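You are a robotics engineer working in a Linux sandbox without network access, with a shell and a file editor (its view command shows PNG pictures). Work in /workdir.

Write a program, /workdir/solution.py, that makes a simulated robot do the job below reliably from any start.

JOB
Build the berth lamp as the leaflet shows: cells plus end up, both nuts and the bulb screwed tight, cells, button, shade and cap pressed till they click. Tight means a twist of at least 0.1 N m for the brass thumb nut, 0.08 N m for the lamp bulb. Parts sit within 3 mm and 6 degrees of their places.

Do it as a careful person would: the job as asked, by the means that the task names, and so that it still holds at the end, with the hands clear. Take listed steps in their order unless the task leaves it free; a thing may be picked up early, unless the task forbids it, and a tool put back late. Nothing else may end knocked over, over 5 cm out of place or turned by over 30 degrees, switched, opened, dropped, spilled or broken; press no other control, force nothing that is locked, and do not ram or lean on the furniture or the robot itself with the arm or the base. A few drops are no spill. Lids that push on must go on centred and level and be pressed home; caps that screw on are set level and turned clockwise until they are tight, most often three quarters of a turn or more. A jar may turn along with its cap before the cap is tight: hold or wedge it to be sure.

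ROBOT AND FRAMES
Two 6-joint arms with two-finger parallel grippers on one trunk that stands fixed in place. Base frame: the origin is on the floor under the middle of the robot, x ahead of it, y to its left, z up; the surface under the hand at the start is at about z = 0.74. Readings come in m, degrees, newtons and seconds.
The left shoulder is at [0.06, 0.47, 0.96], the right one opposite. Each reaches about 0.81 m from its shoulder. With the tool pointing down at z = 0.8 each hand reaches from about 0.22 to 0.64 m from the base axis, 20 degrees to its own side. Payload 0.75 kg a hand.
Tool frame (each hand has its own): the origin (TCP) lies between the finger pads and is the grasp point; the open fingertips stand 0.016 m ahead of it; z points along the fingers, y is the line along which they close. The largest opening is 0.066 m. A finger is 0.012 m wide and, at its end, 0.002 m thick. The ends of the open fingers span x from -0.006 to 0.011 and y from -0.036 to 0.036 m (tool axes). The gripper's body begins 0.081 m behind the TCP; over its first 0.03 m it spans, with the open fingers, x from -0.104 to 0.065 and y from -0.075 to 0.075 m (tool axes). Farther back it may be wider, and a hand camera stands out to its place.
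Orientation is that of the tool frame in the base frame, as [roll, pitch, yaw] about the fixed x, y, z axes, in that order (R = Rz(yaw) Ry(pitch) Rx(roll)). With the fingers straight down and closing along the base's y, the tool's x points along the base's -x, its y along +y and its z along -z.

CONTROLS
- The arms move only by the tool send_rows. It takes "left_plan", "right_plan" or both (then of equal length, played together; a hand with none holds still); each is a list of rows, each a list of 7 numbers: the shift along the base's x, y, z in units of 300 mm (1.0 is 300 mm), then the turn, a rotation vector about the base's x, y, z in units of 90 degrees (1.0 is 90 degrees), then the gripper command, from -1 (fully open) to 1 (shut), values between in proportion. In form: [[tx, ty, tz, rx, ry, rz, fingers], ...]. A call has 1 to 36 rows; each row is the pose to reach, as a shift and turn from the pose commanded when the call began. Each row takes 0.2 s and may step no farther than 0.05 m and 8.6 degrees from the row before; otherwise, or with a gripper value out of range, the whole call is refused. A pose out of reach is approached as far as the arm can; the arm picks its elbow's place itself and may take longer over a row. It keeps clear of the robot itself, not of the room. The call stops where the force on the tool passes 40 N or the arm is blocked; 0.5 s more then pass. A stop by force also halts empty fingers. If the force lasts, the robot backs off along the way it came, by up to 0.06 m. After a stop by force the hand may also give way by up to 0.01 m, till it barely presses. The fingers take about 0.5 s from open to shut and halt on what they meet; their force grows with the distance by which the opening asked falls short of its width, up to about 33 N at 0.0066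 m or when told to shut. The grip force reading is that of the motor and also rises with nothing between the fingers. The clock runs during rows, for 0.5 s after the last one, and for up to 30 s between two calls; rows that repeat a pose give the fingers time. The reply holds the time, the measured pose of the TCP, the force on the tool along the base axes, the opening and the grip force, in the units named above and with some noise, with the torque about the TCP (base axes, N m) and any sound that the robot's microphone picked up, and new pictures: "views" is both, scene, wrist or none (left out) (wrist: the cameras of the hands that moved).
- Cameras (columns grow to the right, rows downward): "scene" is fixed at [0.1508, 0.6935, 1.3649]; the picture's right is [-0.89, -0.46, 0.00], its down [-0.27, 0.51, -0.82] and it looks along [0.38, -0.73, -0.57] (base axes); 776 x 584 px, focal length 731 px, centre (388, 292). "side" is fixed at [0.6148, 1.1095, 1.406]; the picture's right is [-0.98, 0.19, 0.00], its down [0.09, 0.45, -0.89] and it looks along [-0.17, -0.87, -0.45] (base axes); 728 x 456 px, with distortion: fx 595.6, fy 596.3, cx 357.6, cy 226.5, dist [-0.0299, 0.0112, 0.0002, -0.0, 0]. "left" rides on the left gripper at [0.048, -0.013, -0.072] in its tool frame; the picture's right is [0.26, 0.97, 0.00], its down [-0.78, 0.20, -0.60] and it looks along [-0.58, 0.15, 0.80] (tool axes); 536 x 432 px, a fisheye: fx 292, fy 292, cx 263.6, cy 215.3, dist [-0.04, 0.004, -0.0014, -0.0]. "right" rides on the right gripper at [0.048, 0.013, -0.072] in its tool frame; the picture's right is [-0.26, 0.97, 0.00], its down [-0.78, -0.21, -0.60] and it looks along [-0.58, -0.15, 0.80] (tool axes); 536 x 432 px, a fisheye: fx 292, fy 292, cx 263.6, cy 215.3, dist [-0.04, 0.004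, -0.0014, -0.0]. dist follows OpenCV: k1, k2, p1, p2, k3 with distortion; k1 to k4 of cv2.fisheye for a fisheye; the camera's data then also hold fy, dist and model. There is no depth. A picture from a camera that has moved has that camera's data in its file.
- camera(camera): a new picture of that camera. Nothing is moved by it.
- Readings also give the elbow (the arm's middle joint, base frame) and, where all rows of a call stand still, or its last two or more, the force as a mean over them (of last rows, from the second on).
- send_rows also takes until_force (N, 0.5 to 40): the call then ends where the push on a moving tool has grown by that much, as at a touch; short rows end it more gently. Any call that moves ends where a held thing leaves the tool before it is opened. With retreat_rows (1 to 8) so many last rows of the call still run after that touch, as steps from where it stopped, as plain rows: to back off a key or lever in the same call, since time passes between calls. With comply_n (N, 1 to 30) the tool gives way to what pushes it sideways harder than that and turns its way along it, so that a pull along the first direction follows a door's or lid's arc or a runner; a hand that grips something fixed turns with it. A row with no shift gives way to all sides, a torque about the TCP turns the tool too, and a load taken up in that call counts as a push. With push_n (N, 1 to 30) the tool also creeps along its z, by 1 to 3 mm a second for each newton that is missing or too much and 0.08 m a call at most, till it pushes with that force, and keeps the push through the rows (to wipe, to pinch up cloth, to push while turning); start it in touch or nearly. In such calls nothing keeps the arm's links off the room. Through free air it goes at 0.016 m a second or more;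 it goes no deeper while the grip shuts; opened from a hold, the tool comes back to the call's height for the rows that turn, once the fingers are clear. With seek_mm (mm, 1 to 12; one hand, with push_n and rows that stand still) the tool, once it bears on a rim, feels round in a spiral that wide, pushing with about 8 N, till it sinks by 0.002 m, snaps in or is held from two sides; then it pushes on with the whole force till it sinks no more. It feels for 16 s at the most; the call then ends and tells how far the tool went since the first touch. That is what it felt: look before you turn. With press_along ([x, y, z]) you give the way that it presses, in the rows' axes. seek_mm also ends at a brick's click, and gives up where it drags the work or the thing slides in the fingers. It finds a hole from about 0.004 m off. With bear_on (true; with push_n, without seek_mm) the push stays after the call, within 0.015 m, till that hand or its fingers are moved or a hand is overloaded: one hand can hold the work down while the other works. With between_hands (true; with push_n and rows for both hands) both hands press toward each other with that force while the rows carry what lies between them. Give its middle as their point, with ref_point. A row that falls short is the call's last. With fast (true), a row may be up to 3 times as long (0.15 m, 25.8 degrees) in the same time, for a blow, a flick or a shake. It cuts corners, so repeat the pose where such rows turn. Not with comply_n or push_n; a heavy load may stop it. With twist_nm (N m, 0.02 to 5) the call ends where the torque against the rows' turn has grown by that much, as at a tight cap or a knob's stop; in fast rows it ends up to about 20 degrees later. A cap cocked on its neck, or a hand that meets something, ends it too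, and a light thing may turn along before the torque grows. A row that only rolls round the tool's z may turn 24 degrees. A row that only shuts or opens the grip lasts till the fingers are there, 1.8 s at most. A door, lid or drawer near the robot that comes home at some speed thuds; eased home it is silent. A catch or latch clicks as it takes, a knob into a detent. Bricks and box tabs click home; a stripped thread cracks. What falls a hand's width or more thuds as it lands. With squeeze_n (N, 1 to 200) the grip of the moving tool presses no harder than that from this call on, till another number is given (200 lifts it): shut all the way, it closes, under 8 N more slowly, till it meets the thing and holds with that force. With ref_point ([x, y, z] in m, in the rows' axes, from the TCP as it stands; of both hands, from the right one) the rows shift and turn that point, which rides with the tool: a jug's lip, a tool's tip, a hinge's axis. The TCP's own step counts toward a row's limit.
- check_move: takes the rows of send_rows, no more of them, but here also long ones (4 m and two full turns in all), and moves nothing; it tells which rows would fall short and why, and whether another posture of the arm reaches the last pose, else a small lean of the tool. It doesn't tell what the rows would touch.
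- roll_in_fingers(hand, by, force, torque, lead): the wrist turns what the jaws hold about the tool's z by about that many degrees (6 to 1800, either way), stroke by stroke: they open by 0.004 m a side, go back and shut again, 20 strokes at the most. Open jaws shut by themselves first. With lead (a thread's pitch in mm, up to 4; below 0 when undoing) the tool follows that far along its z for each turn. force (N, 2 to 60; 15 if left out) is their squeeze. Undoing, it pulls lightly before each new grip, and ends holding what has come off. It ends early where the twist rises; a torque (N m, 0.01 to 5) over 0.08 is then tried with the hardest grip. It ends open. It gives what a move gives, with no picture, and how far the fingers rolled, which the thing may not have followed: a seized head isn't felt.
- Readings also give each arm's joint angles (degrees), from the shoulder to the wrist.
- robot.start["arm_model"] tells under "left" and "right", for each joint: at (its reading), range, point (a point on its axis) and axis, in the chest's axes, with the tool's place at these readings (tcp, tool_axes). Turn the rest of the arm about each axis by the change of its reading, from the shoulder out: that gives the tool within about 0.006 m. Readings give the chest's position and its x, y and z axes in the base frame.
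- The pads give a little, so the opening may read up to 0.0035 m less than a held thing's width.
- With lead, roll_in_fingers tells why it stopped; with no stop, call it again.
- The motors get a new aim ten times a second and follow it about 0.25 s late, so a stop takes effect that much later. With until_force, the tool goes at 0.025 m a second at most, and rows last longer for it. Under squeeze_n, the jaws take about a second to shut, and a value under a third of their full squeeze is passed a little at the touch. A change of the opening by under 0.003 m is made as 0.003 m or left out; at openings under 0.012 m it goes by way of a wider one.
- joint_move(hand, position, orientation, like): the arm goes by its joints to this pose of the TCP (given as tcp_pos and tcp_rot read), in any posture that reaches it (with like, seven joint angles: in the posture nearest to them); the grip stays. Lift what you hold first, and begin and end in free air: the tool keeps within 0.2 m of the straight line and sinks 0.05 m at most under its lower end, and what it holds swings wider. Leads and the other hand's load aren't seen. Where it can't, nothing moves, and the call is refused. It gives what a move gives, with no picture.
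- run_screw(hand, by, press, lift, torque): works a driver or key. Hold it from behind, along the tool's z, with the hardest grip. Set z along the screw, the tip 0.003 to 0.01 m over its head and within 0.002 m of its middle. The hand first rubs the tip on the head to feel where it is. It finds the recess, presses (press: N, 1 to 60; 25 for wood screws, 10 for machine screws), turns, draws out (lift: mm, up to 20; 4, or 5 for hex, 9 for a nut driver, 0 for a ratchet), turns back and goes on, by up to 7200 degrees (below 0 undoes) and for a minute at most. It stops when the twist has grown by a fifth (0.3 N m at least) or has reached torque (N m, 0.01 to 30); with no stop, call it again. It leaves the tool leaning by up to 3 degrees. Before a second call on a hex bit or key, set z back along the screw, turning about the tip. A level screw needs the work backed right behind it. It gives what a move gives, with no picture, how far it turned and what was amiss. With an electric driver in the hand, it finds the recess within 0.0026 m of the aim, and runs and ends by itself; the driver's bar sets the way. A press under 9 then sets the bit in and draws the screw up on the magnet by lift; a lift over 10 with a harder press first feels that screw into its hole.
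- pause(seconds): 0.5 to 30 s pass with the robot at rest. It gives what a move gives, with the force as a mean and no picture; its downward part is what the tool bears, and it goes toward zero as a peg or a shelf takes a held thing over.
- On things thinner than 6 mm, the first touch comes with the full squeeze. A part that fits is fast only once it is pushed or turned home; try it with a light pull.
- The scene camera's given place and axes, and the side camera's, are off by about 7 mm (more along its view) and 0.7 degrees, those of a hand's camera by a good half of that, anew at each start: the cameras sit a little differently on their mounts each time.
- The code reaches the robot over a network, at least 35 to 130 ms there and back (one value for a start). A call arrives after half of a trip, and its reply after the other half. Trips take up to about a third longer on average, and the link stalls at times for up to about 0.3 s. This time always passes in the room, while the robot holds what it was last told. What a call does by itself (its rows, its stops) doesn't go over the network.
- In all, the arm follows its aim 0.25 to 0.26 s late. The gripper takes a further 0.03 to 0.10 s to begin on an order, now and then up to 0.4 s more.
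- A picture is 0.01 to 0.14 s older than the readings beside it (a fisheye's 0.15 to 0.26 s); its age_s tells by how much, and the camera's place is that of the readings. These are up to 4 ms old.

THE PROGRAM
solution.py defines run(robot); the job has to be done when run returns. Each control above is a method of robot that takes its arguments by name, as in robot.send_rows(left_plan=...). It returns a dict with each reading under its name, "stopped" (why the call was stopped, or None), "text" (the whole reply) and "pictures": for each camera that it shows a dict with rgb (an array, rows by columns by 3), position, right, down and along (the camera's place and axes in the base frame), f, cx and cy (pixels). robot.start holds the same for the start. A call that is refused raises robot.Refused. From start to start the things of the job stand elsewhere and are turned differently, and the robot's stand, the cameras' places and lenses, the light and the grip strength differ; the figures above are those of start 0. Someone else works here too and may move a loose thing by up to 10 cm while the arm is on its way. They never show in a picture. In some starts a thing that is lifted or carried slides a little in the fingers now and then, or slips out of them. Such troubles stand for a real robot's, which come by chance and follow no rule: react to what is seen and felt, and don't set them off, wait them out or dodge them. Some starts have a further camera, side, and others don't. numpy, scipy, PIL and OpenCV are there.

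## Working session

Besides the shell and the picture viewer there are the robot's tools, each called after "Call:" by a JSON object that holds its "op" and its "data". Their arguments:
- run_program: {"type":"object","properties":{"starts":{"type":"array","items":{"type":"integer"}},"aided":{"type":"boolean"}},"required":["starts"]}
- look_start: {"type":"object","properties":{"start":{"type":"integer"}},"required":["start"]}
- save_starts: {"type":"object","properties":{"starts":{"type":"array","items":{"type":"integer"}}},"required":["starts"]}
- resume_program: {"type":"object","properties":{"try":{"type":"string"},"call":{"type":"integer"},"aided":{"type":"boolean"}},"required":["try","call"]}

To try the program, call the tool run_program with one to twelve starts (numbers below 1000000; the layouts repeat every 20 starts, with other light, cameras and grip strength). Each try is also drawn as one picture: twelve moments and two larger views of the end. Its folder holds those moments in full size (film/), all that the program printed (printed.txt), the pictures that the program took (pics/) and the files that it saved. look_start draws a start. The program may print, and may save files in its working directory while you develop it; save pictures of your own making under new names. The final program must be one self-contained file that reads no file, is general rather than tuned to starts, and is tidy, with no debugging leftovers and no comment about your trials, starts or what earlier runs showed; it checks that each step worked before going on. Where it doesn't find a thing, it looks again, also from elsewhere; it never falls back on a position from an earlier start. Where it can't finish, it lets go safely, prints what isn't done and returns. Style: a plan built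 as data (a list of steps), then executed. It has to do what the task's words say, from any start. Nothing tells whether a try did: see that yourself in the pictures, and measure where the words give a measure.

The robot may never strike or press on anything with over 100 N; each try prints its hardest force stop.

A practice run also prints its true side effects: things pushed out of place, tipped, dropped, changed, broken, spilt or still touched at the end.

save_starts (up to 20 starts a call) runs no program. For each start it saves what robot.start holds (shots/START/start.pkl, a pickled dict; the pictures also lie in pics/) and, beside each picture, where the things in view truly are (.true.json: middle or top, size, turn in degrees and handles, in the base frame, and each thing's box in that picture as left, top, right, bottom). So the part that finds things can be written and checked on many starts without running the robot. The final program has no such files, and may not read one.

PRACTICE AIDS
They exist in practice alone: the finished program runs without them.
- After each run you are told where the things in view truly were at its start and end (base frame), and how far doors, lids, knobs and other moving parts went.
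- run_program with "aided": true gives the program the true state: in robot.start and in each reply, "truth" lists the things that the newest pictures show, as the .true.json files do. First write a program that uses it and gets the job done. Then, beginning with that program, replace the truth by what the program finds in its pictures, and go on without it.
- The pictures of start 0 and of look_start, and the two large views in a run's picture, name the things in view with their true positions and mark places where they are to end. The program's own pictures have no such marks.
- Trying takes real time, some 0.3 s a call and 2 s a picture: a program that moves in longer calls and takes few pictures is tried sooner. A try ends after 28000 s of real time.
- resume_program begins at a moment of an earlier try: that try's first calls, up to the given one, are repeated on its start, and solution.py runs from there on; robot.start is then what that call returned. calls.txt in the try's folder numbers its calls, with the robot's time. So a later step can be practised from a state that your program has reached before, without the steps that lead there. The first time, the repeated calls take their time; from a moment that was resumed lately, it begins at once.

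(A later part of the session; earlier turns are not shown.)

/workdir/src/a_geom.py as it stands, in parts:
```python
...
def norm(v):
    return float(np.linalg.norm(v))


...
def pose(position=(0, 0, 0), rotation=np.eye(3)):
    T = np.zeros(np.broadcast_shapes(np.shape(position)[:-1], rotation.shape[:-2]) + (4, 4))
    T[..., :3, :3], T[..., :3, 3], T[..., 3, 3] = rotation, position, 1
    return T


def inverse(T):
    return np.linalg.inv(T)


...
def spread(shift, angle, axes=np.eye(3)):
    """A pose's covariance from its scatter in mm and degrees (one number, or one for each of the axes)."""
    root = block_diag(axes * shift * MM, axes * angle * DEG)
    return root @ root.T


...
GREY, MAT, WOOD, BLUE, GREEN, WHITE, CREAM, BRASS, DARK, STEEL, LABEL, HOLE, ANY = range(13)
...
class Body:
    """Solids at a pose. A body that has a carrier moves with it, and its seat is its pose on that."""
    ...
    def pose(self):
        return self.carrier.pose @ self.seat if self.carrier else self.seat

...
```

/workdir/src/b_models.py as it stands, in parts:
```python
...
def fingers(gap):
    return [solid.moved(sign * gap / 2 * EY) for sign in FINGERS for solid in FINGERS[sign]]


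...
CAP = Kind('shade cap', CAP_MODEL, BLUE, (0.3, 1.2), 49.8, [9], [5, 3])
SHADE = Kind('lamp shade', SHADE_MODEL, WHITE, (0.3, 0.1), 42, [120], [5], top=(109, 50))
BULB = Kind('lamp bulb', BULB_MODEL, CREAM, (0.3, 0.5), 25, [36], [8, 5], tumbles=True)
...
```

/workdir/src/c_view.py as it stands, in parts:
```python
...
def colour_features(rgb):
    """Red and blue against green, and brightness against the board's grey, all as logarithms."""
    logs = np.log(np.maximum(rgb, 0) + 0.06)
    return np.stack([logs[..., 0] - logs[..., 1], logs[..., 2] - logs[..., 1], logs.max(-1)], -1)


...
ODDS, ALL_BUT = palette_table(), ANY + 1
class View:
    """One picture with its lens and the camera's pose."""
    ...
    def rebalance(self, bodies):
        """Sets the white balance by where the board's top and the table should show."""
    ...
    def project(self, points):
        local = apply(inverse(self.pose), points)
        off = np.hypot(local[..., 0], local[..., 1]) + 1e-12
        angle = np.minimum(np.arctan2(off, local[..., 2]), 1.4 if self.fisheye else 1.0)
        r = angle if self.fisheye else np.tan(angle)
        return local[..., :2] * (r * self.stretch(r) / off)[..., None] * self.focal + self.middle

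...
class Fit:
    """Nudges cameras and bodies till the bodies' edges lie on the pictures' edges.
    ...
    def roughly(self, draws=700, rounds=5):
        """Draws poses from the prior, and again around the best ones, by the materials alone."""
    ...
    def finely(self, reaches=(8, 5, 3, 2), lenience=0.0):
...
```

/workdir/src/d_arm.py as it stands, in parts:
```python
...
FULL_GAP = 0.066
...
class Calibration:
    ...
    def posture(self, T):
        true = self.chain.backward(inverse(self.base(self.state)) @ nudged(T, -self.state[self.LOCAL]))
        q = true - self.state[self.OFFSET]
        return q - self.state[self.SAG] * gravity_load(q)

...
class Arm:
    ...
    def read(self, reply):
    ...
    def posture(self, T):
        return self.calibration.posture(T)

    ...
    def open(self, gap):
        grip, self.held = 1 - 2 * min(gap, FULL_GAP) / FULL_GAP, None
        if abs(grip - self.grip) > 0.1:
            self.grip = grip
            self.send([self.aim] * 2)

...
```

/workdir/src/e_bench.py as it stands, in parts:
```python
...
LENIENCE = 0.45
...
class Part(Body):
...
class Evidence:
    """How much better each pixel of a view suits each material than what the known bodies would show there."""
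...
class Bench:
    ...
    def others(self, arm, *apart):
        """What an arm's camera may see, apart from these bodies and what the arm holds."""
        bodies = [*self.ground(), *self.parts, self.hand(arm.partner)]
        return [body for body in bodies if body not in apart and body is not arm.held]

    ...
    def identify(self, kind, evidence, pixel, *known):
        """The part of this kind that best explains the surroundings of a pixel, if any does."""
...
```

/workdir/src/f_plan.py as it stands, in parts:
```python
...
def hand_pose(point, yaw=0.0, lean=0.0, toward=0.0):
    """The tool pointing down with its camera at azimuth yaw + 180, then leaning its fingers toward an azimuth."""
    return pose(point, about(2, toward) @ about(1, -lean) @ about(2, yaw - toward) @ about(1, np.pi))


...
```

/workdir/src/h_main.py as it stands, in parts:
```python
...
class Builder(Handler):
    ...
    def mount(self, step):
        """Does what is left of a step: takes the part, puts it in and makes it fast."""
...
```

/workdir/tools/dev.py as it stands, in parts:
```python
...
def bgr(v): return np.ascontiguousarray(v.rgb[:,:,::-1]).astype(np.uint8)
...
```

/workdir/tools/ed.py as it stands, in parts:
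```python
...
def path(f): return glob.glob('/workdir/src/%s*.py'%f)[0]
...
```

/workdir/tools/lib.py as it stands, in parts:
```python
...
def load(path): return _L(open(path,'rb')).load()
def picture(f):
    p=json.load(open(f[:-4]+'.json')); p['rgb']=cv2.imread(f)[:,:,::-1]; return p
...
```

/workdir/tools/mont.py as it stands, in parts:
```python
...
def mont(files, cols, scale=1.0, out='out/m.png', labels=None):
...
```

```bash
cd /workdir; grep -n "#" solution.py | cut -c1-140; grep -n -i "truth\|pickle\|open(\|debug\|aided\|sleep" solution.py | grep -v "arm.open\|self.open\|def open"; head -30 solution.py; python -m pyflakes solution.py 2>&1 | head; wc -l solution.py; cmp solution.py out/solution_038.py && echo unchanged
```

```text
22:# ---------------------------------------------------------------- poses
112:# ---------------------------------------------------------------- solids
341:# ---------------------------------------------------------------- models (mm)
455:# Each material's shades: the middle and the scatter of its colour features.
479:# ---------------------------------------------------------------- pictures
761:# ---------------------------------------------------------------- arms
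1145:# ---------------------------------------------------------------- what is where
1546:# ---------------------------------------------------------------- room to move
1773:# ---------------------------------------------------------------- handling loose parts
2045:# ---------------------------------------------------------------- building the lamp
"""Builds the berth lamp with two arms, guided by pictures and by touch.

Every part has a solid model. Fitting the models' edges to the pictures tells where the
parts are, and also where the hands truly are, which the motors report only roughly.
"""
import contextlib
import copy
import functools
import itertools

import cv2
import numpy as np
from scipy.linalg import block_diag
from scipy.spatial import ConvexHull
from scipy.spatial.transform import Rotation

MM = 0.001
DEG = np.pi / 180
EX, EY, EZ = np.eye(3)


# ---------------------------------------------------------------- poses

def unit(v):
    v = np.asarray(v, float)
    return v / (np.linalg.norm(v, axis=-1, keepdims=True) + 1e-12)


def norm(v):
    return float(np.linalg.norm(v))
python3.13: No module named pyflakes
2328 solution.py
unchanged
```

Call:
{"op": "run_program", "data": {"starts": [147,148,149,150,151,152,153,154,156,157,158,159]}}

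```text
start 147: the program ran to its end; ended at 1740 s after 1035 calls; force stops 0; side effects: none; picture: runs/039_start147/film.png
truly, at the start (base frame, m): contact plate middle [0.593, 0.19, 0.76], turned -78.0 degrees; green cell middle [0.499, 0.356, 0.747], turned -34.0 degrees; green cell middle [0.473, 0.19, 0.78], turned -90.0 degrees; green cell middle [0.473, 0.154, 0.78], turned -90.0 degrees; brass thumb nut middle [0.44, 0.298, 0.761], turned 23.0 degrees; brass thumb nut middle [0.621, 0.31, 0.761], turned -55.0 degrees; lamp bulb middle [0.451, -0.117, 0.764], turned -72.0 degrees; dimmer button middle [0.413, -0.227, 0.748], turned 52.0 degrees; lamp shade middle [0.617, -0.142, 0.815], turned 18.0 degrees; shade cap middle [0.491, -0.311, 0.75], turned 147.0 degrees; lamp foot middle [0.533, 0.03, 0.789], turned -90.0 degrees; lamp parts board middle [0.553, 0.03, 0.753], turned -90.0 degrees
truly, at the end (base frame, m): contact plate middle [0.339, 0.007, 0.808], turned -94.0 degrees; green cell middle [0.313, 0.009, 0.773], turned -97.0 degrees; green cell middle [0.339, 0.008, 0.773], turned -126.0 degrees; green cell middle [0.365, 0.006, 0.773], turned -64.0 degrees; brass thumb nut middle [0.341, 0.048, 0.814], turned 107.0 degrees; brass thumb nut middle [0.336, -0.032, 0.814], turned -41.0 degrees; lamp bulb middle [0.339, 0.007, 0.831], turned -28.0 degrees; dimmer button middle [0.262, 0.013, 0.766], turned -136.0 degrees; lamp shade middle [0.339, 0.008, 0.821], turned -30.0 degrees; shade cap middle [0.339, 0.008, 0.885], turned -87.0 degrees
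While fitting the left nut: the thumb nut slipped out of the fingers.
The lamp is built.

start 148: the program ran to its end; ended at 1715 s after 1029 calls; force stops 0; side effects: none; picture: runs/039_start148/film.png
truly, at the start (base frame, m): contact plate middle [0.593, 0.14, 0.76], turned -78.0 degrees; green cell middle [0.492, 0.303, 0.747], turned -96.0 degrees; green cell middle [0.405, 0.114, 0.753], turned 143.0 degrees; green cell middle [0.383, 0.008, 0.747], turned -137.0 degrees; brass thumb nut middle [0.411, 0.282, 0.752], turned 156.0 degrees; brass thumb nut middle [0.563, 0.244, 0.761], turned -97.0 degrees; lamp bulb middle [0.4, -0.14, 0.752], turned -161.0 degrees; dimmer button middle [0.504, -0.354, 0.748], turned 77.0 degrees; lamp shade middle [0.604, -0.192, 0.815], turned 8.0 degrees; shade cap middle [0.433, -0.194, 0.762], turned 87.0 degrees; lamp foot middle [0.533, -0.02, 0.789], turned -90.0 degrees; lamp parts board middle [0.553, -0.02, 0.753], turned -90.0 degrees
truly, at the end (base frame, m): contact plate middle [0.334, 0.02, 0.808], turned -93.0 degrees; green cell middle [0.308, 0.022, 0.773], turned -105.0 degrees; green cell middle [0.334, 0.021, 0.773], turned 57.0 degrees; green cell middle [0.36, 0.02, 0.773], turned 2.0 degrees; brass thumb nut middle [0.336, 0.061, 0.814], turned -96.0 degrees; brass thumb nut middle [0.332, -0.019, 0.814], turned 150.0 degrees; lamp bulb middle [0.334, 0.02, 0.831], turned -63.0 degrees; dimmer button middle [0.257, 0.024, 0.766], turned -78.0 degrees; lamp shade middle [0.334, 0.021, 0.821], turned -3.0 degrees; shade cap middle [0.334, 0.021, 0.885], turned 144.0 degrees; red tape gun middle [0.457, 0.719, 0.769], turned 10.0 degrees
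The lamp is built.

start 149: the program ran to its end; ended at 1630 s after 1010 calls; force stops 0; side effects: none; picture: runs/039_start149/film.png
truly, at the start (base frame, m): contact plate middle [0.593, 0.19, 0.76], turned -78.0 degrees; green cell middle [0.494, 0.28, 0.759], turned -89.0 degrees; green cell middle [0.473, 0.19, 0.78], turned -90.0 degrees; green cell middle [0.448, 0.126, 0.759], turned 79.0 degrees; brass thumb nut middle [0.504, 0.237, 0.761], turned -88.0 degrees; brass thumb nut middle [0.623, 0.317, 0.761], turned -103.0 degrees; lamp bulb middle [0.466, -0.313, 0.752], turned 100.0 degrees; dimmer button middle [0.379, -0.136, 0.748], turned 141.0 degrees; lamp shade middle [0.598, -0.12, 0.815], turned -90.0 degrees; shade cap middle [0.387, -0.221, 0.75], turned 175.0 degrees; lamp foot middle [0.533, 0.03, 0.789], turned -90.0 degrees; lamp parts board middle [0.553, 0.03, 0.753], turned -90.0 degrees
truly, at the end (base frame, m): contact plate middle [0.321, 0.013, 0.808], turned -92.0 degrees; green cell middle [0.295, 0.014, 0.773], turned 78.0 degrees; green cell middle [0.347, 0.013, 0.773], turned -80.0 degrees; green cell middle [0.321, 0.013, 0.773], turned 57.0 degrees; brass thumb nut middle [0.322, 0.053, 0.814], turned 129.0 degrees; brass thumb nut middle [0.319, -0.027, 0.814], turned 138.0 degrees; lamp bulb middle [0.321, 0.013, 0.831], turned -86.0 degrees; dimmer button middle [0.244, 0.016, 0.766], turned -56.0 degrees; lamp shade middle [0.321, 0.013, 0.821], turned -141.0 degrees; shade cap middle [0.321, 0.013, 0.885], turned 139.0 degrees
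The lamp is built.

start 150: the program ran to its end; ended at 1966 s after 1190 calls; force stops 0; side effects: none; picture: runs/039_start150/film.png
truly, at the start (base frame, m): contact plate middle [0.593, 0.09, 0.76], turned -78.0 degrees; green cell middle [0.519, 0.184, 0.759], turned -38.0 degrees; green cell middle [0.473, 0.09, 0.78], turned -90.0 degrees; green cell middle [0.451, 0.052, 0.759], turned 7.0 degrees; brass thumb nut middle [0.481, 0.167, 0.761], turned -107.0 degrees; brass thumb nut middle [0.677, 0.177, 0.761], turned -62.0 degrees; lamp bulb middle [0.488, -0.257, 0.765], turned -109.0 degrees; dimmer button middle [0.399, -0.304, 0.748], turned -26.0 degrees; lamp shade middle [0.609, -0.25, 0.815], turned -113.0 degrees; shade cap middle [0.4, -0.166, 0.75], turned 118.0 degrees; lamp foot middle [0.533, -0.07, 0.789], turned -90.0 degrees; lamp parts board middle [0.553, -0.07, 0.753], turned -90.0 degrees
truly, at the end (base frame, m): contact plate middle [0.319, 0.017, 0.808], turned -92.0 degrees; green cell middle [0.293, 0.018, 0.773], turned -22.0 degrees; green cell middle [0.345, 0.017, 0.773], turned 177.0 degrees; green cell middle [0.319, 0.018, 0.773], turned -94.0 degrees; brass thumb nut middle [0.321, 0.058, 0.814], turned -101.0 degrees; brass thumb nut middle [0.318, -0.022, 0.814], turned 25.0 degrees; lamp bulb middle [0.319, 0.017, 0.831], turned -55.0 degrees; dimmer button middle [0.242, 0.02, 0.766], turned 173.0 degrees; lamp shade middle [0.319, 0.018, 0.821], turned -135.0 degrees; shade cap middle [0.319, 0.018, 0.885], turned 106.0 degrees; red tape gun middle [0.457, 0.669, 0.769], turned 10.0 degrees
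While fitting the middle cell: the cell slipped out of the fingers.
The lamp is built.

start 151: the program ran to its end; ended at 2841 s after 1245 calls; force stops 0; side effects: none; picture: runs/039_start151/film.png
truly, at the start (base frame, m): contact plate middle [0.593, 0.19, 0.76], turned -78.0 degrees; green cell middle [0.47, 0.323, 0.759], turned -83.0 degrees; green cell middle [0.473, 0.19, 0.78], turned -90.0 degrees; green cell middle [0.367, 0.135, 0.747], turned 138.0 degrees; brass thumb nut middle [0.41, 0.285, 0.749], turned -85.0 degrees; brass thumb nut middle [0.695, 0.302, 0.752], turned 8.0 degrees; lamp bulb middle [0.547, -0.234, 0.765], turned -111.0 degrees; dimmer button middle [0.406, -0.255, 0.75], turned 108.0 degrees; lamp shade middle [0.566, -0.119, 0.815], turned 89.0 degrees; shade cap middle [0.443, -0.311, 0.75], turned 17.0 degrees; lamp foot middle [0.533, 0.03, 0.789], turned -90.0 degrees; lamp parts board middle [0.553, 0.03, 0.753], turned -90.0 degrees
truly, at the end (base frame, m): contact plate middle [0.334, 0.022, 0.808], turned -92.0 degrees; green cell middle [0.307, 0.023, 0.773], turned 123.0 degrees; green cell middle [0.359, 0.022, 0.773], turned 179.0 degrees; green cell middle [0.333, 0.023, 0.773], turned -111.0 degrees; brass thumb nut middle [0.335, 0.063, 0.814], turned 175.0 degrees; brass thumb nut middle [0.332, -0.017, 0.814], turned 5.0 degrees; lamp bulb middle [0.547, -0.234, 0.765], turned -111.0 degrees; dimmer button middle [0.406, -0.255, 0.75], turned 108.0 degrees; lamp shade middle [0.566, -0.119, 0.815], turned 89.0 degrees; shade cap middle [0.443, -0.311, 0.75], turned 17.0 degrees
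While fitting the near cell: the cell slipped out of the fingers.
While fitting the bulb: no lamp bulb was found.
While fitting the bulb: no lamp bulb was found.
While fitting the bulb: no lamp bulb was found.
While fitting the bulb: no lamp bulb was found.
While fitting the bulb: no lamp bulb was found.
While fitting the bulb: no lamp bulb was found.
While fitting the bulb: no lamp bulb was found.
While fitting the bulb: no lamp bulb was found.
While fitting the bulb: no lamp bulb was found.
While fitting the bulb: no lamp bulb was found.
Not done: fitting the bulb, fitting the button, fitting the shade, fitting the cap.

start 152: the program ran to its end; ended at 1792 s after 1085 calls; force stops 0; side effects: none; picture: runs/039_start152/film.png
truly, at the start (base frame, m): contact plate middle [0.593, 0.19, 0.76], turned -78.0 degrees; green cell middle [0.444, 0.283, 0.759], turned -32.0 degrees; green cell middle [0.473, 0.19, 0.78], turned -90.0 degrees; green cell middle [0.482, 0.114, 0.759], turned 15.0 degrees; brass thumb nut middle [0.457, 0.362, 0.749], turned -170.0 degrees; brass thumb nut middle [0.614, 0.32, 0.761], turned 175.0 degrees; lamp bulb middle [0.571, -0.238, 0.764], turned -52.0 degrees; dimmer button middle [0.512, -0.122, 0.76], turned 162.0 degrees; lamp shade middle [0.598, -0.12, 0.815], turned -90.0 degrees; shade cap middle [0.399, -0.088, 0.75], turned -88.0 degrees; lamp foot middle [0.533, 0.03, 0.789], turned -90.0 degrees; lamp parts board middle [0.553, 0.03, 0.753], turned -90.0 degrees
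truly, at the end (base frame, m): contact plate middle [0.323, 0.015, 0.808], turned -91.0 degrees; green cell middle [0.297, 0.017, 0.773], turned 80.0 degrees; green cell middle [0.349, 0.015, 0.773], turned 171.0 degrees; green cell middle [0.323, 0.016, 0.773], turned -29.0 degrees; brass thumb nut middle [0.324, 0.056, 0.814], turned 163.0 degrees; brass thumb nut middle [0.321, -0.024, 0.814], turned -152.0 degrees; lamp bulb middle [0.323, 0.015, 0.831], turned 99.0 degrees; dimmer button middle [0.246, 0.018, 0.766], turned -159.0 degrees; lamp shade middle [0.323, 0.016, 0.821], turned -126.0 degrees; shade cap middle [0.323, 0.016, 0.885], turned -44.0 degrees
While bringing the foot within reach: the cell is no longer where it was.
The lamp is built.

start 153: the program ran to its end; ended at 1642 s after 990 calls; force stops 0; side effects: none; picture: runs/039_start153/film.png
truly, at the start (base frame, m): contact plate middle [0.593, 0.19, 0.76], turned -78.0 degrees; green cell middle [0.492, 0.358, 0.747], turned 0.0 degrees; green cell middle [0.436, 0.141, 0.759], turned 145.0 degrees; green cell middle [0.409, 0.104, 0.753], turned -117.0 degrees; brass thumb nut middle [0.394, 0.334, 0.749], turned -43.0 degrees; brass thumb nut middle [0.641, 0.295, 0.761], turned -120.0 degrees; lamp bulb middle [0.387, -0.118, 0.753], turned -47.0 degrees; dimmer button middle [0.455, -0.221, 0.76], turned -75.0 degrees; lamp shade middle [0.626, -0.19, 0.815], turned 174.0 degrees; shade cap middle [0.473, -0.311, 0.75], turned -116.0 degrees; lamp foot middle [0.533, 0.03, 0.789], turned -90.0 degrees; lamp parts board middle [0.553, 0.03, 0.753], turned -90.0 degrees
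truly, at the end (base frame, m): contact plate middle [0.32, 0.021, 0.808], turned -95.0 degrees; green cell middle [0.294, 0.024, 0.773], turned -76.0 degrees; green cell middle [0.32, 0.021, 0.773], turned 75.0 degrees; green cell middle [0.346, 0.019, 0.773], turned -147.0 degrees; brass thumb nut middle [0.324, 0.061, 0.814], turned 97.0 degrees; brass thumb nut middle [0.316, -0.018, 0.814], turned -56.0 degrees; lamp bulb middle [0.32, 0.021, 0.831], turned -140.0 degrees; dimmer button middle [0.243, 0.029, 0.766], turned -9.0 degrees; lamp shade middle [0.32, 0.021, 0.821], turned 145.0 degrees; shade cap middle [0.32, 0.021, 0.885], turned 45.0 degrees
While fitting the cap: the fingers missed the shade cap.
The lamp is built.

start 154: the program ran to its end; ended at 1638 s after 994 calls; force stops 0; side effects: none; picture: runs/039_start154/film.png
truly, at the start (base frame, m): contact plate middle [0.593, 0.19, 0.76], turned -78.0 degrees; green cell middle [0.48, 0.269, 0.759], turned -66.0 degrees; green cell middle [0.473, 0.19, 0.78], turned -90.0 degrees; green cell middle [0.389, 0.104, 0.747], turned 78.0 degrees; brass thumb nut middle [0.356, 0.285, 0.749], turned -170.0 degrees; brass thumb nut middle [0.619, 0.303, 0.761], turned -94.0 degrees; lamp bulb middle [0.371, -0.033, 0.752], turned 81.0 degrees; dimmer button middle [0.521, -0.3, 0.748], turned 38.0 degrees; lamp shade middle [0.559, -0.166, 0.815], turned 76.0 degrees; shade cap middle [0.398, -0.2, 0.75], turned 4.0 degrees; lamp foot middle [0.533, 0.03, 0.789], turned -90.0 degrees; lamp parts board middle [0.553, 0.03, 0.753], turned -90.0 degrees
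truly, at the end (base frame, m): contact plate middle [0.337, 0.018, 0.808], turned -93.0 degrees; green cell middle [0.311, 0.021, 0.773], turned 120.0 degrees; green cell middle [0.337, 0.019, 0.773], turned -50.0 degrees; green cell middle [0.362, 0.017, 0.773], turned -165.0 degrees; brass thumb nut middle [0.339, 0.059, 0.814], turned -57.0 degrees; brass thumb nut middle [0.334, -0.021, 0.814], turned -11.0 degrees; lamp bulb middle [0.337, 0.018, 0.831], turned -74.0 degrees; dimmer button middle [0.26, 0.024, 0.766], turned 90.0 degrees; lamp shade middle [0.337, 0.019, 0.821], turned 58.0 degrees; shade cap middle [0.337, 0.019, 0.885], turned -65.0 degrees; red t-shirt middle [0.676, 0.487, 0.784], its own corners (two of the hem, then the upper outer ends) [[0.77, 0.496, 0.744], [0.666, 0.468, 0.742], [0.757, 0.616, 0.752], [0.745, 0.428, 0.741]], the middle of its top edge [0.566, 0.52, 0.745], 12% lying open
The lamp is built.

start 156: the program ran to its end; ended at 1862 s after 1111 calls; force stops 0; side effects: none; picture: runs/039_start156/film.png
truly, at the start (base frame, m): contact plate middle [0.593, 0.19, 0.76], turned -78.0 degrees; green cell middle [0.496, 0.352, 0.753], turned 127.0 degrees; green cell middle [0.473, 0.19, 0.78], turned -90.0 degrees; green cell middle [0.507, 0.13, 0.759], turned -70.0 degrees; brass thumb nut middle [0.457, 0.326, 0.761], turned -51.0 degrees; brass thumb nut middle [0.695, 0.371, 0.749], turned -134.0 degrees; lamp bulb middle [0.487, -0.186, 0.765], turned 92.0 degrees; dimmer button middle [0.395, -0.177, 0.748], turned -128.0 degrees; lamp shade middle [0.617, -0.152, 0.815], turned -78.0 degrees; shade cap middle [0.506, -0.313, 0.75], turned 26.0 degrees; lamp foot middle [0.533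, 0.03, 0.789], turned -90.0 degrees; lamp parts board middle [0.553, 0.03, 0.753], turned -90.0 degrees
truly, at the end (base frame, m): contact plate middle [0.328, 0.013, 0.808], turned -93.0 degrees; green cell middle [0.302, 0.015, 0.773], turned 54.0 degrees; green cell middle [0.354, 0.012, 0.773], turned -79.0 degrees; green cell middle [0.328, 0.013, 0.773], turned 54.0 degrees; brass thumb nut middle [0.33, 0.053, 0.814], turned 159.0 degrees; lamp bulb middle [0.328, 0.013, 0.831], turned -117.0 degrees; dimmer button middle [0.251, 0.018, 0.766], turned 67.0 degrees; lamp shade middle [0.328, 0.013, 0.821], turned 24.0 degrees; shade cap middle [0.328, 0.013, 0.885], turned 162.0 degrees
The lamp is built.

start 157: the program ran to its end; ended at 1746 s after 1087 calls; force stops 0; side effects: none; picture: runs/039_start157/film.png
truly, at the start (base frame, m): contact plate middle [0.593, 0.19, 0.76], turned -78.0 degrees; green cell middle [0.494, 0.243, 0.759], turned 0.0 degrees; green cell middle [0.473, 0.19, 0.78], turned -90.0 degrees; green cell middle [0.441, 0.144, 0.759], turned 19.0 degrees; brass thumb nut middle [0.41, 0.325, 0.752], turned 179.0 degrees; brass thumb nut middle [0.665, 0.249, 0.761], turned -41.0 degrees; lamp bulb middle [0.389, -0.222, 0.752], turned 2.0 degrees; dimmer button middle [0.386, -0.087, 0.748], turned -101.0 degrees; lamp shade middle [0.622, -0.14, 0.815], turned 86.0 degrees; shade cap middle [0.563, -0.3, 0.75], turned -38.0 degrees; lamp foot middle [0.533, 0.03, 0.789], turned -90.0 degrees; lamp parts board middle [0.553, 0.03, 0.753], turned -90.0 degrees
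truly, at the end (base frame, m): contact plate middle [0.316, 0.025, 0.808], turned -96.0 degrees; green cell middle [0.29, 0.028, 0.773], turned 23.0 degrees; green cell middle [0.341, 0.023, 0.773], turned -54.0 degrees; green cell middle [0.316, 0.025, 0.774], turned -156.0 degrees; brass thumb nut middle [0.32, 0.065, 0.814], turned -104.0 degrees; brass thumb nut middle [0.311, -0.014, 0.814], turned 66.0 degrees; lamp bulb middle [0.316, 0.025, 0.831], turned 79.0 degrees; dimmer button middle [0.239, 0.034, 0.766], turned 64.0 degrees; lamp shade middle [0.316, 0.025, 0.821], turned 31.0 degrees; shade cap middle [0.316, 0.025, 0.885], turned 117.0 degrees
While fitting the middle cell: the hand did not get down to the cell.
While fitting the middle cell: the hand did not get down to the cell.
The lamp is built.

start 158: the program ran to its end; ended at 1855 s after 1076 calls; force stops 0; side effects: none; picture: runs/039_start158/film.png
truly, at the start (base frame, m): contact plate middle [0.593, 0.19, 0.76], turned -78.0 degrees; green cell middle [0.517, 0.236, 0.759], turned -60.0 degrees; green cell middle [0.473, 0.19, 0.78], turned -90.0 degrees; green cell middle [0.497, 0.143, 0.759], turned -7.0 degrees; brass thumb nut middle [0.523, 0.313, 0.761], turned -67.0 degrees; brass thumb nut middle [0.625, 0.318, 0.761], turned -40.0 degrees; lamp bulb middle [0.407, -0.085, 0.753], turned -175.0 degrees; dimmer button middle [0.377, -0.033, 0.748], turned 174.0 degrees; lamp shade middle [0.572, -0.118, 0.815], turned -169.0 degrees; shade cap middle [0.464, -0.283, 0.758], turned 69.0 degrees; lamp foot middle [0.533, 0.03, 0.789], turned -90.0 degrees; lamp parts board middle [0.553, 0.03, 0.753], turned -90.0 degrees; red t-shirt middle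 [0.676, 0.487, 0.784], its own corners (two of the hem, then the upper outer ends) [[0.77, 0.496, 0.743], [0.666, 0.468, 0.742], [0.757, 0.616, 0.752], [0.745, 0.428, 0.741]], the middle of its top edge [0.566, 0.52, 0.745], 12% lying open
truly, at the end (base frame, m): contact plate middle [0.321, 0.015, 0.808], turned -90.0 degrees; green cell middle [0.295, 0.015, 0.773], turned -168.0 degrees; green cell middle [0.347, 0.015, 0.773], turned 134.0 degrees; green cell middle [0.321, 0.015, 0.773], turned -62.0 degrees; brass thumb nut middle [0.321, 0.055, 0.814], turned 145.0 degrees; brass thumb nut middle [0.32, -0.025, 0.814], turned -158.0 degrees; lamp bulb middle [0.321, 0.015, 0.831], turned -158.0 degrees; dimmer button middle [0.244, 0.016, 0.766], turned -111.0 degrees; lamp shade middle [0.321, 0.015, 0.821], turned 154.0 degrees; shade cap middle [0.321, 0.015, 0.885], turned 173.0 degrees
While fitting the near cell: the cell is no longer where it was.
While fitting the near cell: the cell slipped out of the fingers.
The lamp is built.

start 159: the program ran to its end; ended at 1854 s after 1119 calls; force stops 0; side effects: none; picture: runs/039_start159/film.png
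truly, at the start (base frame, m): contact plate middle [0.593, 0.19, 0.76], turned -78.0 degrees; green cell middle [0.479, 0.311, 0.759], turned -99.0 degrees; green cell middle [0.45, 0.284, 0.759], turned 5.0 degrees; green cell middle [0.384, 0.212, 0.747], turned -83.0 degrees; brass thumb nut middle [0.525, 0.351, 0.749], turned -175.0 degrees; brass thumb nut middle [0.738, 0.313, 0.749], turned -15.0 degrees; lamp bulb middle [0.462, -0.319, 0.752], turned -43.0 degrees; dimmer button middle [0.409, -0.285, 0.748], turned 162.0 degrees; lamp shade middle [0.621, -0.128, 0.815], turned 100.0 degrees; shade cap middle [0.388, -0.053, 0.75], turned 162.0 degrees; lamp foot middle [0.533, 0.03, 0.789], turned -90.0 degrees; lamp parts board middle [0.553, 0.03, 0.753], turned -90.0 degrees
truly, at the end (base frame, m): contact plate middle [0.336, 0.007, 0.808], turned -85.0 degrees; green cell middle [0.311, 0.005, 0.773], turned 63.0 degrees; green cell middle [0.337, 0.007, 0.773], turned 98.0 degrees; green cell middle [0.363, 0.01, 0.773], turned 44.0 degrees; brass thumb nut middle [0.333, 0.047, 0.814], turned -180.0 degrees; lamp bulb middle [0.336, 0.007, 0.831], turned -61.0 degrees; dimmer button middle [0.26, 0.0, 0.766], turned -108.0 degrees; lamp shade middle [0.337, 0.007, 0.821], turned -140.0 degrees; shade cap middle [0.337, 0.007, 0.885], turned -48.0 degrees; red t-shirt middle [0.676, 0.487, 0.784], its own corners (two of the hem, then the upper outer ends) [[0.77, 0.496, 0.744], [0.666, 0.468, 0.742], [0.757, 0.616, 0.752], [0.745, 0.428, 0.741]], the middle of its top edge [0.566, 0.52, 0.745], 12% lying open
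The lamp is built.
```

```bash
cd /workdir; export OPENBLAS_NUM_THREADS=1; cat > /tmp/a.py <<'E'
exec(open('/workdir/tools/lib.py').read())
run='runs/039_start151'
fs=sorted([f for f in glob.glob(run+'/pics/*.png') if not os.path.basename(f).startswith('000')],key=lambda f:int(os.path.basename(f).split('_')[0]))
cams=[int(l.split()[0]) for l in open(run+'/calls.txt') if 'camera' in l]
print(len(fs),len(cams))
B=np.array([0.547,-0.234,0.765]); out=[]
for n,f in zip(cams,fs):
    if f.endswith('right.png'):
        j=json.load(open(f[:-4]+'.json')); d=norm(np.array(j['position'])-B)
        if d<0.43: out.append((n,f,d))
print(len(out),[(n,round(d,2)) for n,f,d in out[:30]])
ims=[];lab=[]
for n,f,d in out[:3]+[o for o in out if o[0]>600][:9]:
    ims.append(cv2.imread(f)); lab.append(f'{n} '+os.path.basename(f))
mont(ims,4,0.75,'out/x.png',lab)
E
python /tmp/a.py; cat src/palette.py; sed -n 1,110p src/c_view.py
```

```text
255 255
61 [(18, 0.32), (24, 0.42), (30, 0.37), (36, 0.29), (48, 0.33), (307, 0.18), (309, 0.17), (311, 0.34), (545, 0.31), (551, 0.42), (557, 0.37), (810, 0.32), (816, 0.42), (822, 0.37), (828, 0.29), (840, 0.33), (854, 0.32), (860, 0.42), (866, 0.37), (872, 0.28), (884, 0.33), (898, 0.32), (904, 0.42), (910, 0.37), (916, 0.29), (928, 0.33), (942, 0.32), (948, 0.42), (954, 0.37), (960, 0.28)]

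MAT_TO_GREY = np.array([0.64, 0.79, 0.62])
# Each material's shades: the middle and the scatter of its colour features.
PALETTE = [
    (GREY, (0.00, 0.00, -0.70), (0.040, 0.050, 0.20)), (GREY, (0.00, 0.00, -0.32), (0.031, 0.039, 0.24)),
    (GREY, (0.00, 0.00, 0.06), (0.031, 0.039, 0.24)), (MAT, (-0.15, -0.21, -1.00), (0.040, 0.045, 0.20)),
    (MAT, (-0.17, -0.22, -0.53), (0.031, 0.039, 0.24)), (MAT, (-0.19, -0.22, -0.16), (0.031, 0.039, 0.24)),
    (WOOD, (0.17, -0.55, -1.10), (0.060, 0.120, 0.24)), (WOOD, (0.23, -0.51, -0.54), (0.070, 0.150, 0.27)),
    (WOOD, (0.25, -0.45, 0.13), (0.035, 0.047, 0.24)), (WOOD, (0.21, -0.36, 0.17), (0.034, 0.057, 0.24)),
    (BLUE, (-0.29, 0.37, -0.98), (0.090, 0.090, 0.24)), (BLUE, (-0.43, 0.49, -0.43), (0.140, 0.090, 0.27)),
    (BLUE, (-0.33, 0.44, 0.23), (0.075, 0.055, 0.24)), (BLUE, (-0.46, 0.53, 0.26), (0.057, 0.042, 0.24)),
    (BLUE, (-0.19, 0.31, 0.41), (0.030, 0.030, 0.15)), (GREEN, (-0.79, -0.62, -0.78), (0.120, 0.050, 0.26)),
    (GREEN, (-0.24, -0.57, -0.73), (0.100, 0.090, 0.20)), (GREEN, (-0.28, -0.24, 0.25), (0.035, 0.030, 0.17)),
    (GREEN, (-0.55, -0.45, -0.25), (0.160, 0.090, 0.32)), (GREEN, (-0.92, -0.56, -0.08), (0.070, 0.045, 0.24)),
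    (GREEN, (-0.77, -0.50, -0.15), (0.073, 0.039, 0.24)), (WHITE, (-0.05, -0.17, -0.19), (0.076, 0.041, 0.24)),
    (WHITE, (0.04, -0.08, 0.16), (0.031, 0.039, 0.24)), (WHITE, (0.03, -0.04, 0.57), (0.031, 0.039, 0.24)),
    (CREAM, (0.05, -0.23, -0.02), (0.031, 0.044, 0.39)), (CREAM, (0.05, -0.16, 0.53), (0.031, 0.039, 0.24)),
    (BRASS, (0.08, -0.66, -0.67), (0.075, 0.165, 0.28)), (BRASS, (0.21, -0.73, -0.11), (0.063, 0.180, 0.47)),
    (BRASS, (0.12, -0.44, 0.60), (0.050, 0.100, 0.20)), (DARK, (-0.01, -0.11, -1.63), (0.083, 0.102, 0.48)),
    (DARK, (0.01, -0.04, -1.00), (0.035, 0.045, 0.20)), (DARK, (0.02, -0.01, -0.60), (0.030, 0.035, 0.13)),
    (DARK, (-0.24, -0.24, -1.65), (0.050, 0.060, 0.20)), (STEEL, (0.01, -0.15, -0.70), (0.065, 0.050, 0.30)),
    (STEEL, (0.04, -0.09, -0.05), (0.031, 0.050, 0.30)), (STEEL, (-0.15, -0.21, -0.83), (0.040, 0.035, 0.18)),
    (STEEL, (0.03, -0.01, 0.35), (0.020, 0.020, 0.16)), (LABEL, (0.02, -0.13, -0.35), (0.035, 0.040, 0.22)),
    (LABEL, (0.03, -0.07, 0.22), (0.025, 0.030, 0.20)), (HOLE, (0.05, -0.20, -1.70), (0.150, 0.200, 0.45))]


# ---------------------------------------------------------------- pictures

def colour_features(rgb):
    """Red and blue against green, and brightness against the board's grey, all as logarithms."""
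    logs = np.log(np.maximum(rgb, 0) + 0.06)
    return np.stack([logs[..., 0] - logs[..., 1], logs[..., 2] - logs[..., 1], logs.max(-1)], -1)


def palette_table():
    """How well each of 64 by 64 by 64 white-balanced colours suits each material, and then its absence (0 to 1)."""
    levels = (np.arange(64, dtype=np.float32) / 44) ** 2
    features = colour_features(np.stack(np.meshgrid(levels, levels, levels, indexing='ij'), -1).reshape(-1, 3))
    odds = np.zeros((ANY + 1, len(features)), np.float32)
    for colour, middle, scatter in PALETTE:
        away = (((features - np.float32(middle)) / np.float32(scatter)) ** 2).sum(1)
        np.maximum(odds[colour], 1 / (1 + (away / 7) ** 3), out=odds[colour])
    odds[ANY] = 1
    return np.vstack([odds, 1 - odds])


ODDS, ALL_BUT = palette_table(), ANY + 1


class View:
    """One picture with its lens and the camera's pose."""

    def __init__(self, picture, grey=None):
        self.rgb = np.asarray(picture['rgb'], np.float32)
        self.size = np.array(self.rgb.shape[1::-1])
        self.focal = np.array([picture['f'], picture.get('fy', picture['f'])])
        self.middle = np.array([picture['cx'], picture['cy']])
        self.fisheye = picture.get('model') == 'fisheye'
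        self.bend = np.asarray(picture.get('dist', [0, 0]), float)[:4 if self.fisheye else 2]
        axes = np.array([picture['right'], picture['down'], picture['along']]).T
        self.pose = pose(picture['position'], Rotation.from_matrix(axes).as_matrix())
        self.riders = []
        self.balance(np.array([1, 1.03, 1]) * (135 if self.fisheye else 112) if grey is None else grey)

    def balance(self, grey):
        self.grey = np.asarray(grey, np.float32)
        self.image = cv2.GaussianBlur(self.rgb, (0, 0), 0.6) / self.grey
        levels = np.minimum(np.sqrt(self.image) * 44 + 0.5, 63).astype(np.int32)
        self.codes = levels[..., 0] << 12 | levels[..., 1] << 6 | levels[..., 2]

    def grid(self, pitch):
        pixels = np.mgrid[pitch // 2:self.size[0]:pitch, pitch // 2:self.size[1]:pitch].reshape(2, -1).T
        return pixels[self.shows(pixels)]

    def rebalance(self, bodies):
        """Sets the white balance by where the board's top and the table should show."""
        pixels = self.grid(14)
        colours = self.cast(bodies, pixels)[1]
        greys = self.rgb[pixels[:, 1], pixels[:, 0]] / np.where((colours == MAT)[:, None], MAT_TO_GREY, 1) + 1
        away = np.abs(colour_features(greys / self.grey) * [1, 1, 0.25]).max(1)
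        usable = np.isin(colours, (GREY, MAT)) & (away < 0.15)
        if usable.sum() > 20:
            greys = greys[usable]
            self.balance(np.median(greys / greys[:, 1:2], 0) * np.median(greys[:, 1]))

    @property
    def eye(self):
        return self.pose[:3, 3]

    def stretch(self, r):
        return 1 + sum(k * r ** (2 * i + 2) for i, k in enumerate(self.bend))

    def project(self, points):
        local = apply(inverse(self.pose), points)
        off = np.hypot(local[..., 0], local[..., 1]) + 1e-12
        angle = np.minimum(np.arctan2(off, local[..., 2]), 1.4 if self.fisheye else 1.0)
        r = angle if self.fisheye else np.tan(angle)
        return local[..., :2] * (r * self.stretch(r) / off)[..., None] * self.focal + self.middle

    def rays(self, pixels):
        flat = (np.asarray(pixels, float) - self.middle) / self.focal
        r = seen = np.linalg.norm(flat, axis=-1, keepdims=True) + 1e-12
        for _ in range(6):
            r = seen / self.stretch(r)
        angle = r if self.fisheye else np.arctan(r)
        return np.concatenate([flat / seen * np.sin(angle), np.cos(angle)], -1) @ self.pose[:3, :3].T

    def on_level(self, pixels, z):
        """Where the rays of these pixels pass the height z."""
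        rays = self.rays(pixels)
        return self.eye + rays * ((z - self.eye[2]) / np.minimum(rays[..., 2:], -1e-3))

    def shows(self, pixels, margin=3):
        inside = ((pixels >= margin) & (pixels <= self.size - 1 - margin)).all(-1)
        if self.fisheye:
            inside &= np.linalg.norm(pixels - self.middle, axis=-1) < 1.05 * self.focal[0] - margin
        return inside

    def suits(self, pixels, colours):
        """How well the picture suits these materials at these pixels."""
        x, y = (np.clip(np.rint(pixels[..., k]), 0, self.size[k] - 1).astype(int) for k in (0, 1))
        return ODDS[colours, self.codes[y, x]]

    def cast(self, bodies, pixels):
        riders = [Body(rider.solids, self.pose @ rider.pose) for rider in self.riders]
        return cast(list(bodies) + riders, self.eye, self.rays(pixels))


class Outline:
    """The edges of some bodies that a view should show, and the materials on their two sides.

    Creases, which have the same material on both sides, should be brighter on the side that faces up.
    """
```

View /workdir/out/x.png

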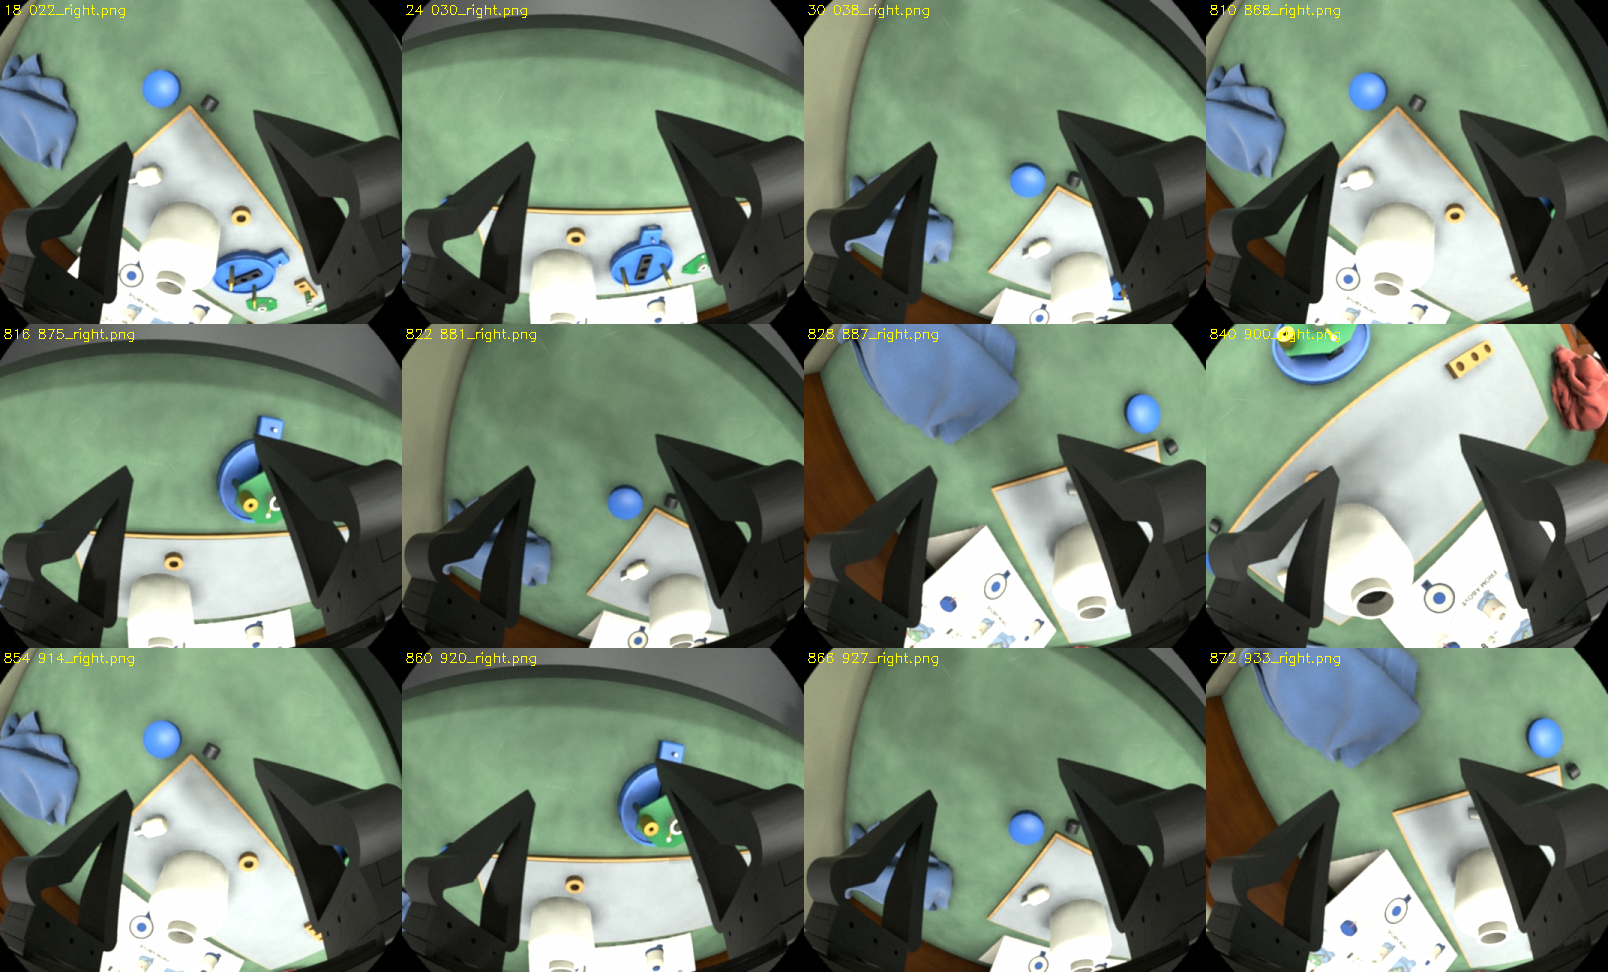

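```bash
cd /workdir; export OPENBLAS_NUM_THREADS=1; sed -n 110,200p src/c_view.py; grep -n "GREY, \|ANY" src/a_geom.py | head -5; cat > tools/bright.py <<'E'
exec(open('/workdir/tools/lib.py').read())
run='runs/039_start151'
fs=sorted([f for f in glob.glob(run+'/pics/*.png') if not os.path.basename(f).startswith('000')],key=lambda f:int(os.path.basename(f).split('_')[0]))
P=dict(zip([int(l.split()[0]) for l in open(run+'/calls.txt') if 'camera' in l],fs))
b=load(sorted(glob.glob('runs/036_start131/state_*.pkl'))[0]); b.brought=set()
b.board.pose=b.table.pose=pose([0.553,0.03,0.752]); arm=b.arms[1]; b.arms[0].held=arm.held=None
b.arms[0].q=b.arms[0].posture(hand_pose([0.28,0.42,1.0]))
def view_of(n):
    b.parts=[Part(SHADE,pose([0.566,-0.119,0.752])),Part(CAP,pose([0.443,-0.311,0.74]))]
    v=View(picture(P[n]),np.array([190,195,190.])); v.arm=arm; v.riders=[Body(fingers(FULL_GAP),inverse(arm.calibration.mount()))]
    for _ in range(2):
        v.rebalance(b.others(arm)); f=Fit([v],[b.board,*b.parts],{v:spread(15,3)},[b.table]).roughly(3000).roughly(700).finely(lenience=LENIENCE)
    v.rebalance(b.others(arm)); return v,f.share
if __name__=='__main__':
    ims=[];lab=[]
    for n in (18,30,810,822,854,866):
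        v,share=view_of(n); ev=Evidence(v,b.others(arm)); px=v.project(np.array([0.547,-0.234,0.765])); x,y=px.round().astype(int)
        blobs=ev.blobs(BULB); found=b.identify(BULB,ev,px)
        print(n,'share %.2f'%share,'grey',v.grey,'bulb',v.rgb[y,x],colour_features(v.image[y,x]),'blob',[round(norm(p-px)) for p in blobs],found and (found.middle,found.merit))
        c=lambda im: cv2.resize(np.ascontiguousarray(im[y-40:y+40,x-40:x+40]),(260,260),interpolation=cv2.INTER_NEAREST)
        ims+=[np.vstack([c(bgr(v)),c(np.uint8(np.dstack([ODDS[GREY][v.codes],ODDS[WHITE][v.codes],ODDS[CREAM][v.codes]])*255))])]; lab.append(str(n))
    mont(ims,6,1.0,'out/x.png',lab)
E
python tools/bright.py
```

```text
    SIDE = 1.3

    def __init__(self, view, bodies, others=(), spacing=6.0, creases=True):
        self.view, self.bodies = view, bodies
        found = []
        for number, body in enumerate(bodies):
            eye = apply(inverse(body.pose), view.eye)
            nearest = max(min(norm(s.centre - eye) for s in body.solids), 0.05)
            p, t, keep, solid = solid_edges(body.solids, eye, max(spacing * nearest / view.focal[0], 1.2 * MM))
            found.append((apply(body.pose, p[keep]), t[keep] @ body.pose[:3, :3].T, np.full(keep.sum(), number),
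                          solid[keep]))
        points, tangents, owner, solid = (np.concatenate(column) for column in zip(*found))
        pixels = view.project(points)
        along = view.project(points + 1e-4 * tangents) - pixels
        keep = view.shows(pixels, 4)
        points, pixels, owner, solid = points[keep], pixels[keep], owner[keep], solid[keep]
        normals = unit(along[keep]) @ np.array([[0, 1], [-1, 0]])
        distance = np.linalg.norm(points - view.eye, axis=1)
        sides = np.concatenate([pixels - self.SIDE * normals, pixels + self.SIDE * normals])
        depth, colour, upward, met, which = (a.reshape(2, -1) for a in view.cast([*bodies, *others], sides))
        behind = depth > distance - 1.5 * MM - 4 * distance / view.focal[0]
        own = (which == solid) & (met == owner)
        seen = own.any(0) & (own | behind).all(0) & behind.any(0) & ~((colour == ANY) & (met >= 0)).any(0)
        colour = np.where(met < 0, ALL_BUT + colour[::-1], colour)
        rise = np.where(creases & (colour[0] == colour[1]), np.round(upward[1] - upward[0]), 0)
        keep = seen & ((colour[0] != colour[1]) | (rise != 0))
        self.owner, self.normals = owner[keep], normals[keep]
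        self.colours, self.rise = colour[:, keep], np.sign(rise[keep])
        self.local = points[keep]
        for number, body in enumerate(bodies):
            self.local[self.owner == number] = apply(inverse(body.pose), self.local[self.owner == number])

    def keep(self, index):
        self.owner, self.normals, self.rise = self.owner[index], self.normals[index], self.rise[index]
        self.local, self.colours = self.local[index], self.colours[:, index]

    def points(self):
        poses = np.array([body.pose for body in self.bodies])[self.owner]
        return np.einsum('nij,nj->ni', poses[:, :3, :3], self.local) + poses[:, :3, 3]

    def linearise(self, movers):
        """The edge pixels, and how they move (x, y by 6 numbers a mover) as the movers are nudged."""
        points = self.points()
        pixels = self.view.project(points)
        slope = np.stack([self.view.project(points + 1e-5 * axis) - pixels for axis in np.eye(3)], -1) / 1e-5
        rates = np.zeros((len(points), 2, 6 * len(movers)))
        for k, mover in enumerate(movers):
            share = -np.ones(len(points)) if mover is self.view else np.array(
                [body.moves_with(mover) for body in self.bodies], float)[self.owner]
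            lever = (points - mover.pose[:3, 3])[:, None]
            rates[:, :, 6 * k:6 * k + 6] = share[:, None, None] * np.concatenate([slope, np.cross(lever, slope)], -1)
        return pixels, rates

    def agreement(self, pixels, side):
        """How well the materials beside these pixels suit the edges."""
        before = self.view.suits(pixels - side * self.normals, self.colours[0])
        return before * self.view.suits(pixels + side * self.normals, self.colours[1])

    def search(self, pixels, reach, lenience=0.0):
        """Looks across each edge for the step between its materials: its offset and a trust in it.

        A step between other colours gets the share lenience of the trust.
        """
        steps = np.arange(-reach - 2, reach + 2.01, 0.5)
        line = (pixels + steps[:, None, None] * self.normals).astype(np.float32)
        rgb = cv2.remap(self.view.image, line[..., 0], line[..., 1], cv2.INTER_LINEAR, borderMode=cv2.BORDER_REPLICATE)
        change = rgb[5:-3] - rgb[3:-5]
        slope = np.linalg.norm(change, axis=-1)
        contrast = slope / (0.15 + rgb[4:-4].max(-1))
        suits = self.view.suits(line[:-8], self.colours[0]) * self.view.suits(line[8:], self.colours[1])
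        suits = np.maximum(suits, lenience) * (change.sum(-1) * self.rise >= 0)
        peak = (slope >= np.roll(slope, 1, 0)) & (slope >= np.roll(slope, -1, 0))
        peak[[0, -1]] = False
        trust = peak * suits * contrast ** 2 / (contrast ** 2 + 0.06 ** 2)
        best = (trust * np.sqrt(contrast) / (1 + (steps[4:-4, None] / reach) ** 2)).argmax(0)
        best, column = np.clip(best, 1, len(slope) - 2), np.arange(len(pixels))
        a, b, c = (slope[best + k, column] for k in (-1, 0, 1))
        fine = np.clip(0.5 * (a - c) / np.minimum(a - 2 * b + c, -1e-6), -0.5, 0.5)
        return steps[4:-4][best] + 0.5 * fine, trust[best, column]


class Fit:
    """Nudges cameras and bodies till the bodies' edges lie on the pictures' edges.

    free maps each view or body that may move to the covariance of its pose.
    """

    EDGE_NOISE = 1.2

    def __init__(self, views, bodies, free, others=(), spacing=6.0, creases=True):
114:GREY, MAT, WOOD, BLUE, GREEN, WHITE, CREAM, BRASS, DARK, STEEL, LABEL, HOLE, ANY = range(13)
275:    depth, colour, upward = np.full(len(rays), np.inf), np.full(len(rays), ANY), np.zeros(len(rays))
18 share 0.74 grey [211.15 217.46 215.52] bulb [255. 255. 255.] [0.03 0.01 0.24] blob [16, 151, 155, 49] None
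30 share 0.77 grey [207.42 212.39 210.85] bulb [255. 255. 255.] [0.02 0.01 0.25] blob [10, 137, 32] None
810 share 0.71 grey [215.79 222.52 220.35] bulb [254. 254. 254.] [0.03 0.01 0.21] blob [15, 266] None
822 share 0.79 grey [174.52 179.48 177.39] bulb [255. 255. 255.] [0.03 0.01 0.42] blob [9] None
854 share 0.68 grey [222.31 228.85 226.71] bulb [254. 253. 254.] [0.03 0.01 0.19] blob [153, 16, 268] None
866 share 0.77 grey [192.14 197.1  195.15] bulb [255. 255. 255.] [0.02 0.01 0.33] blob [9] None
```

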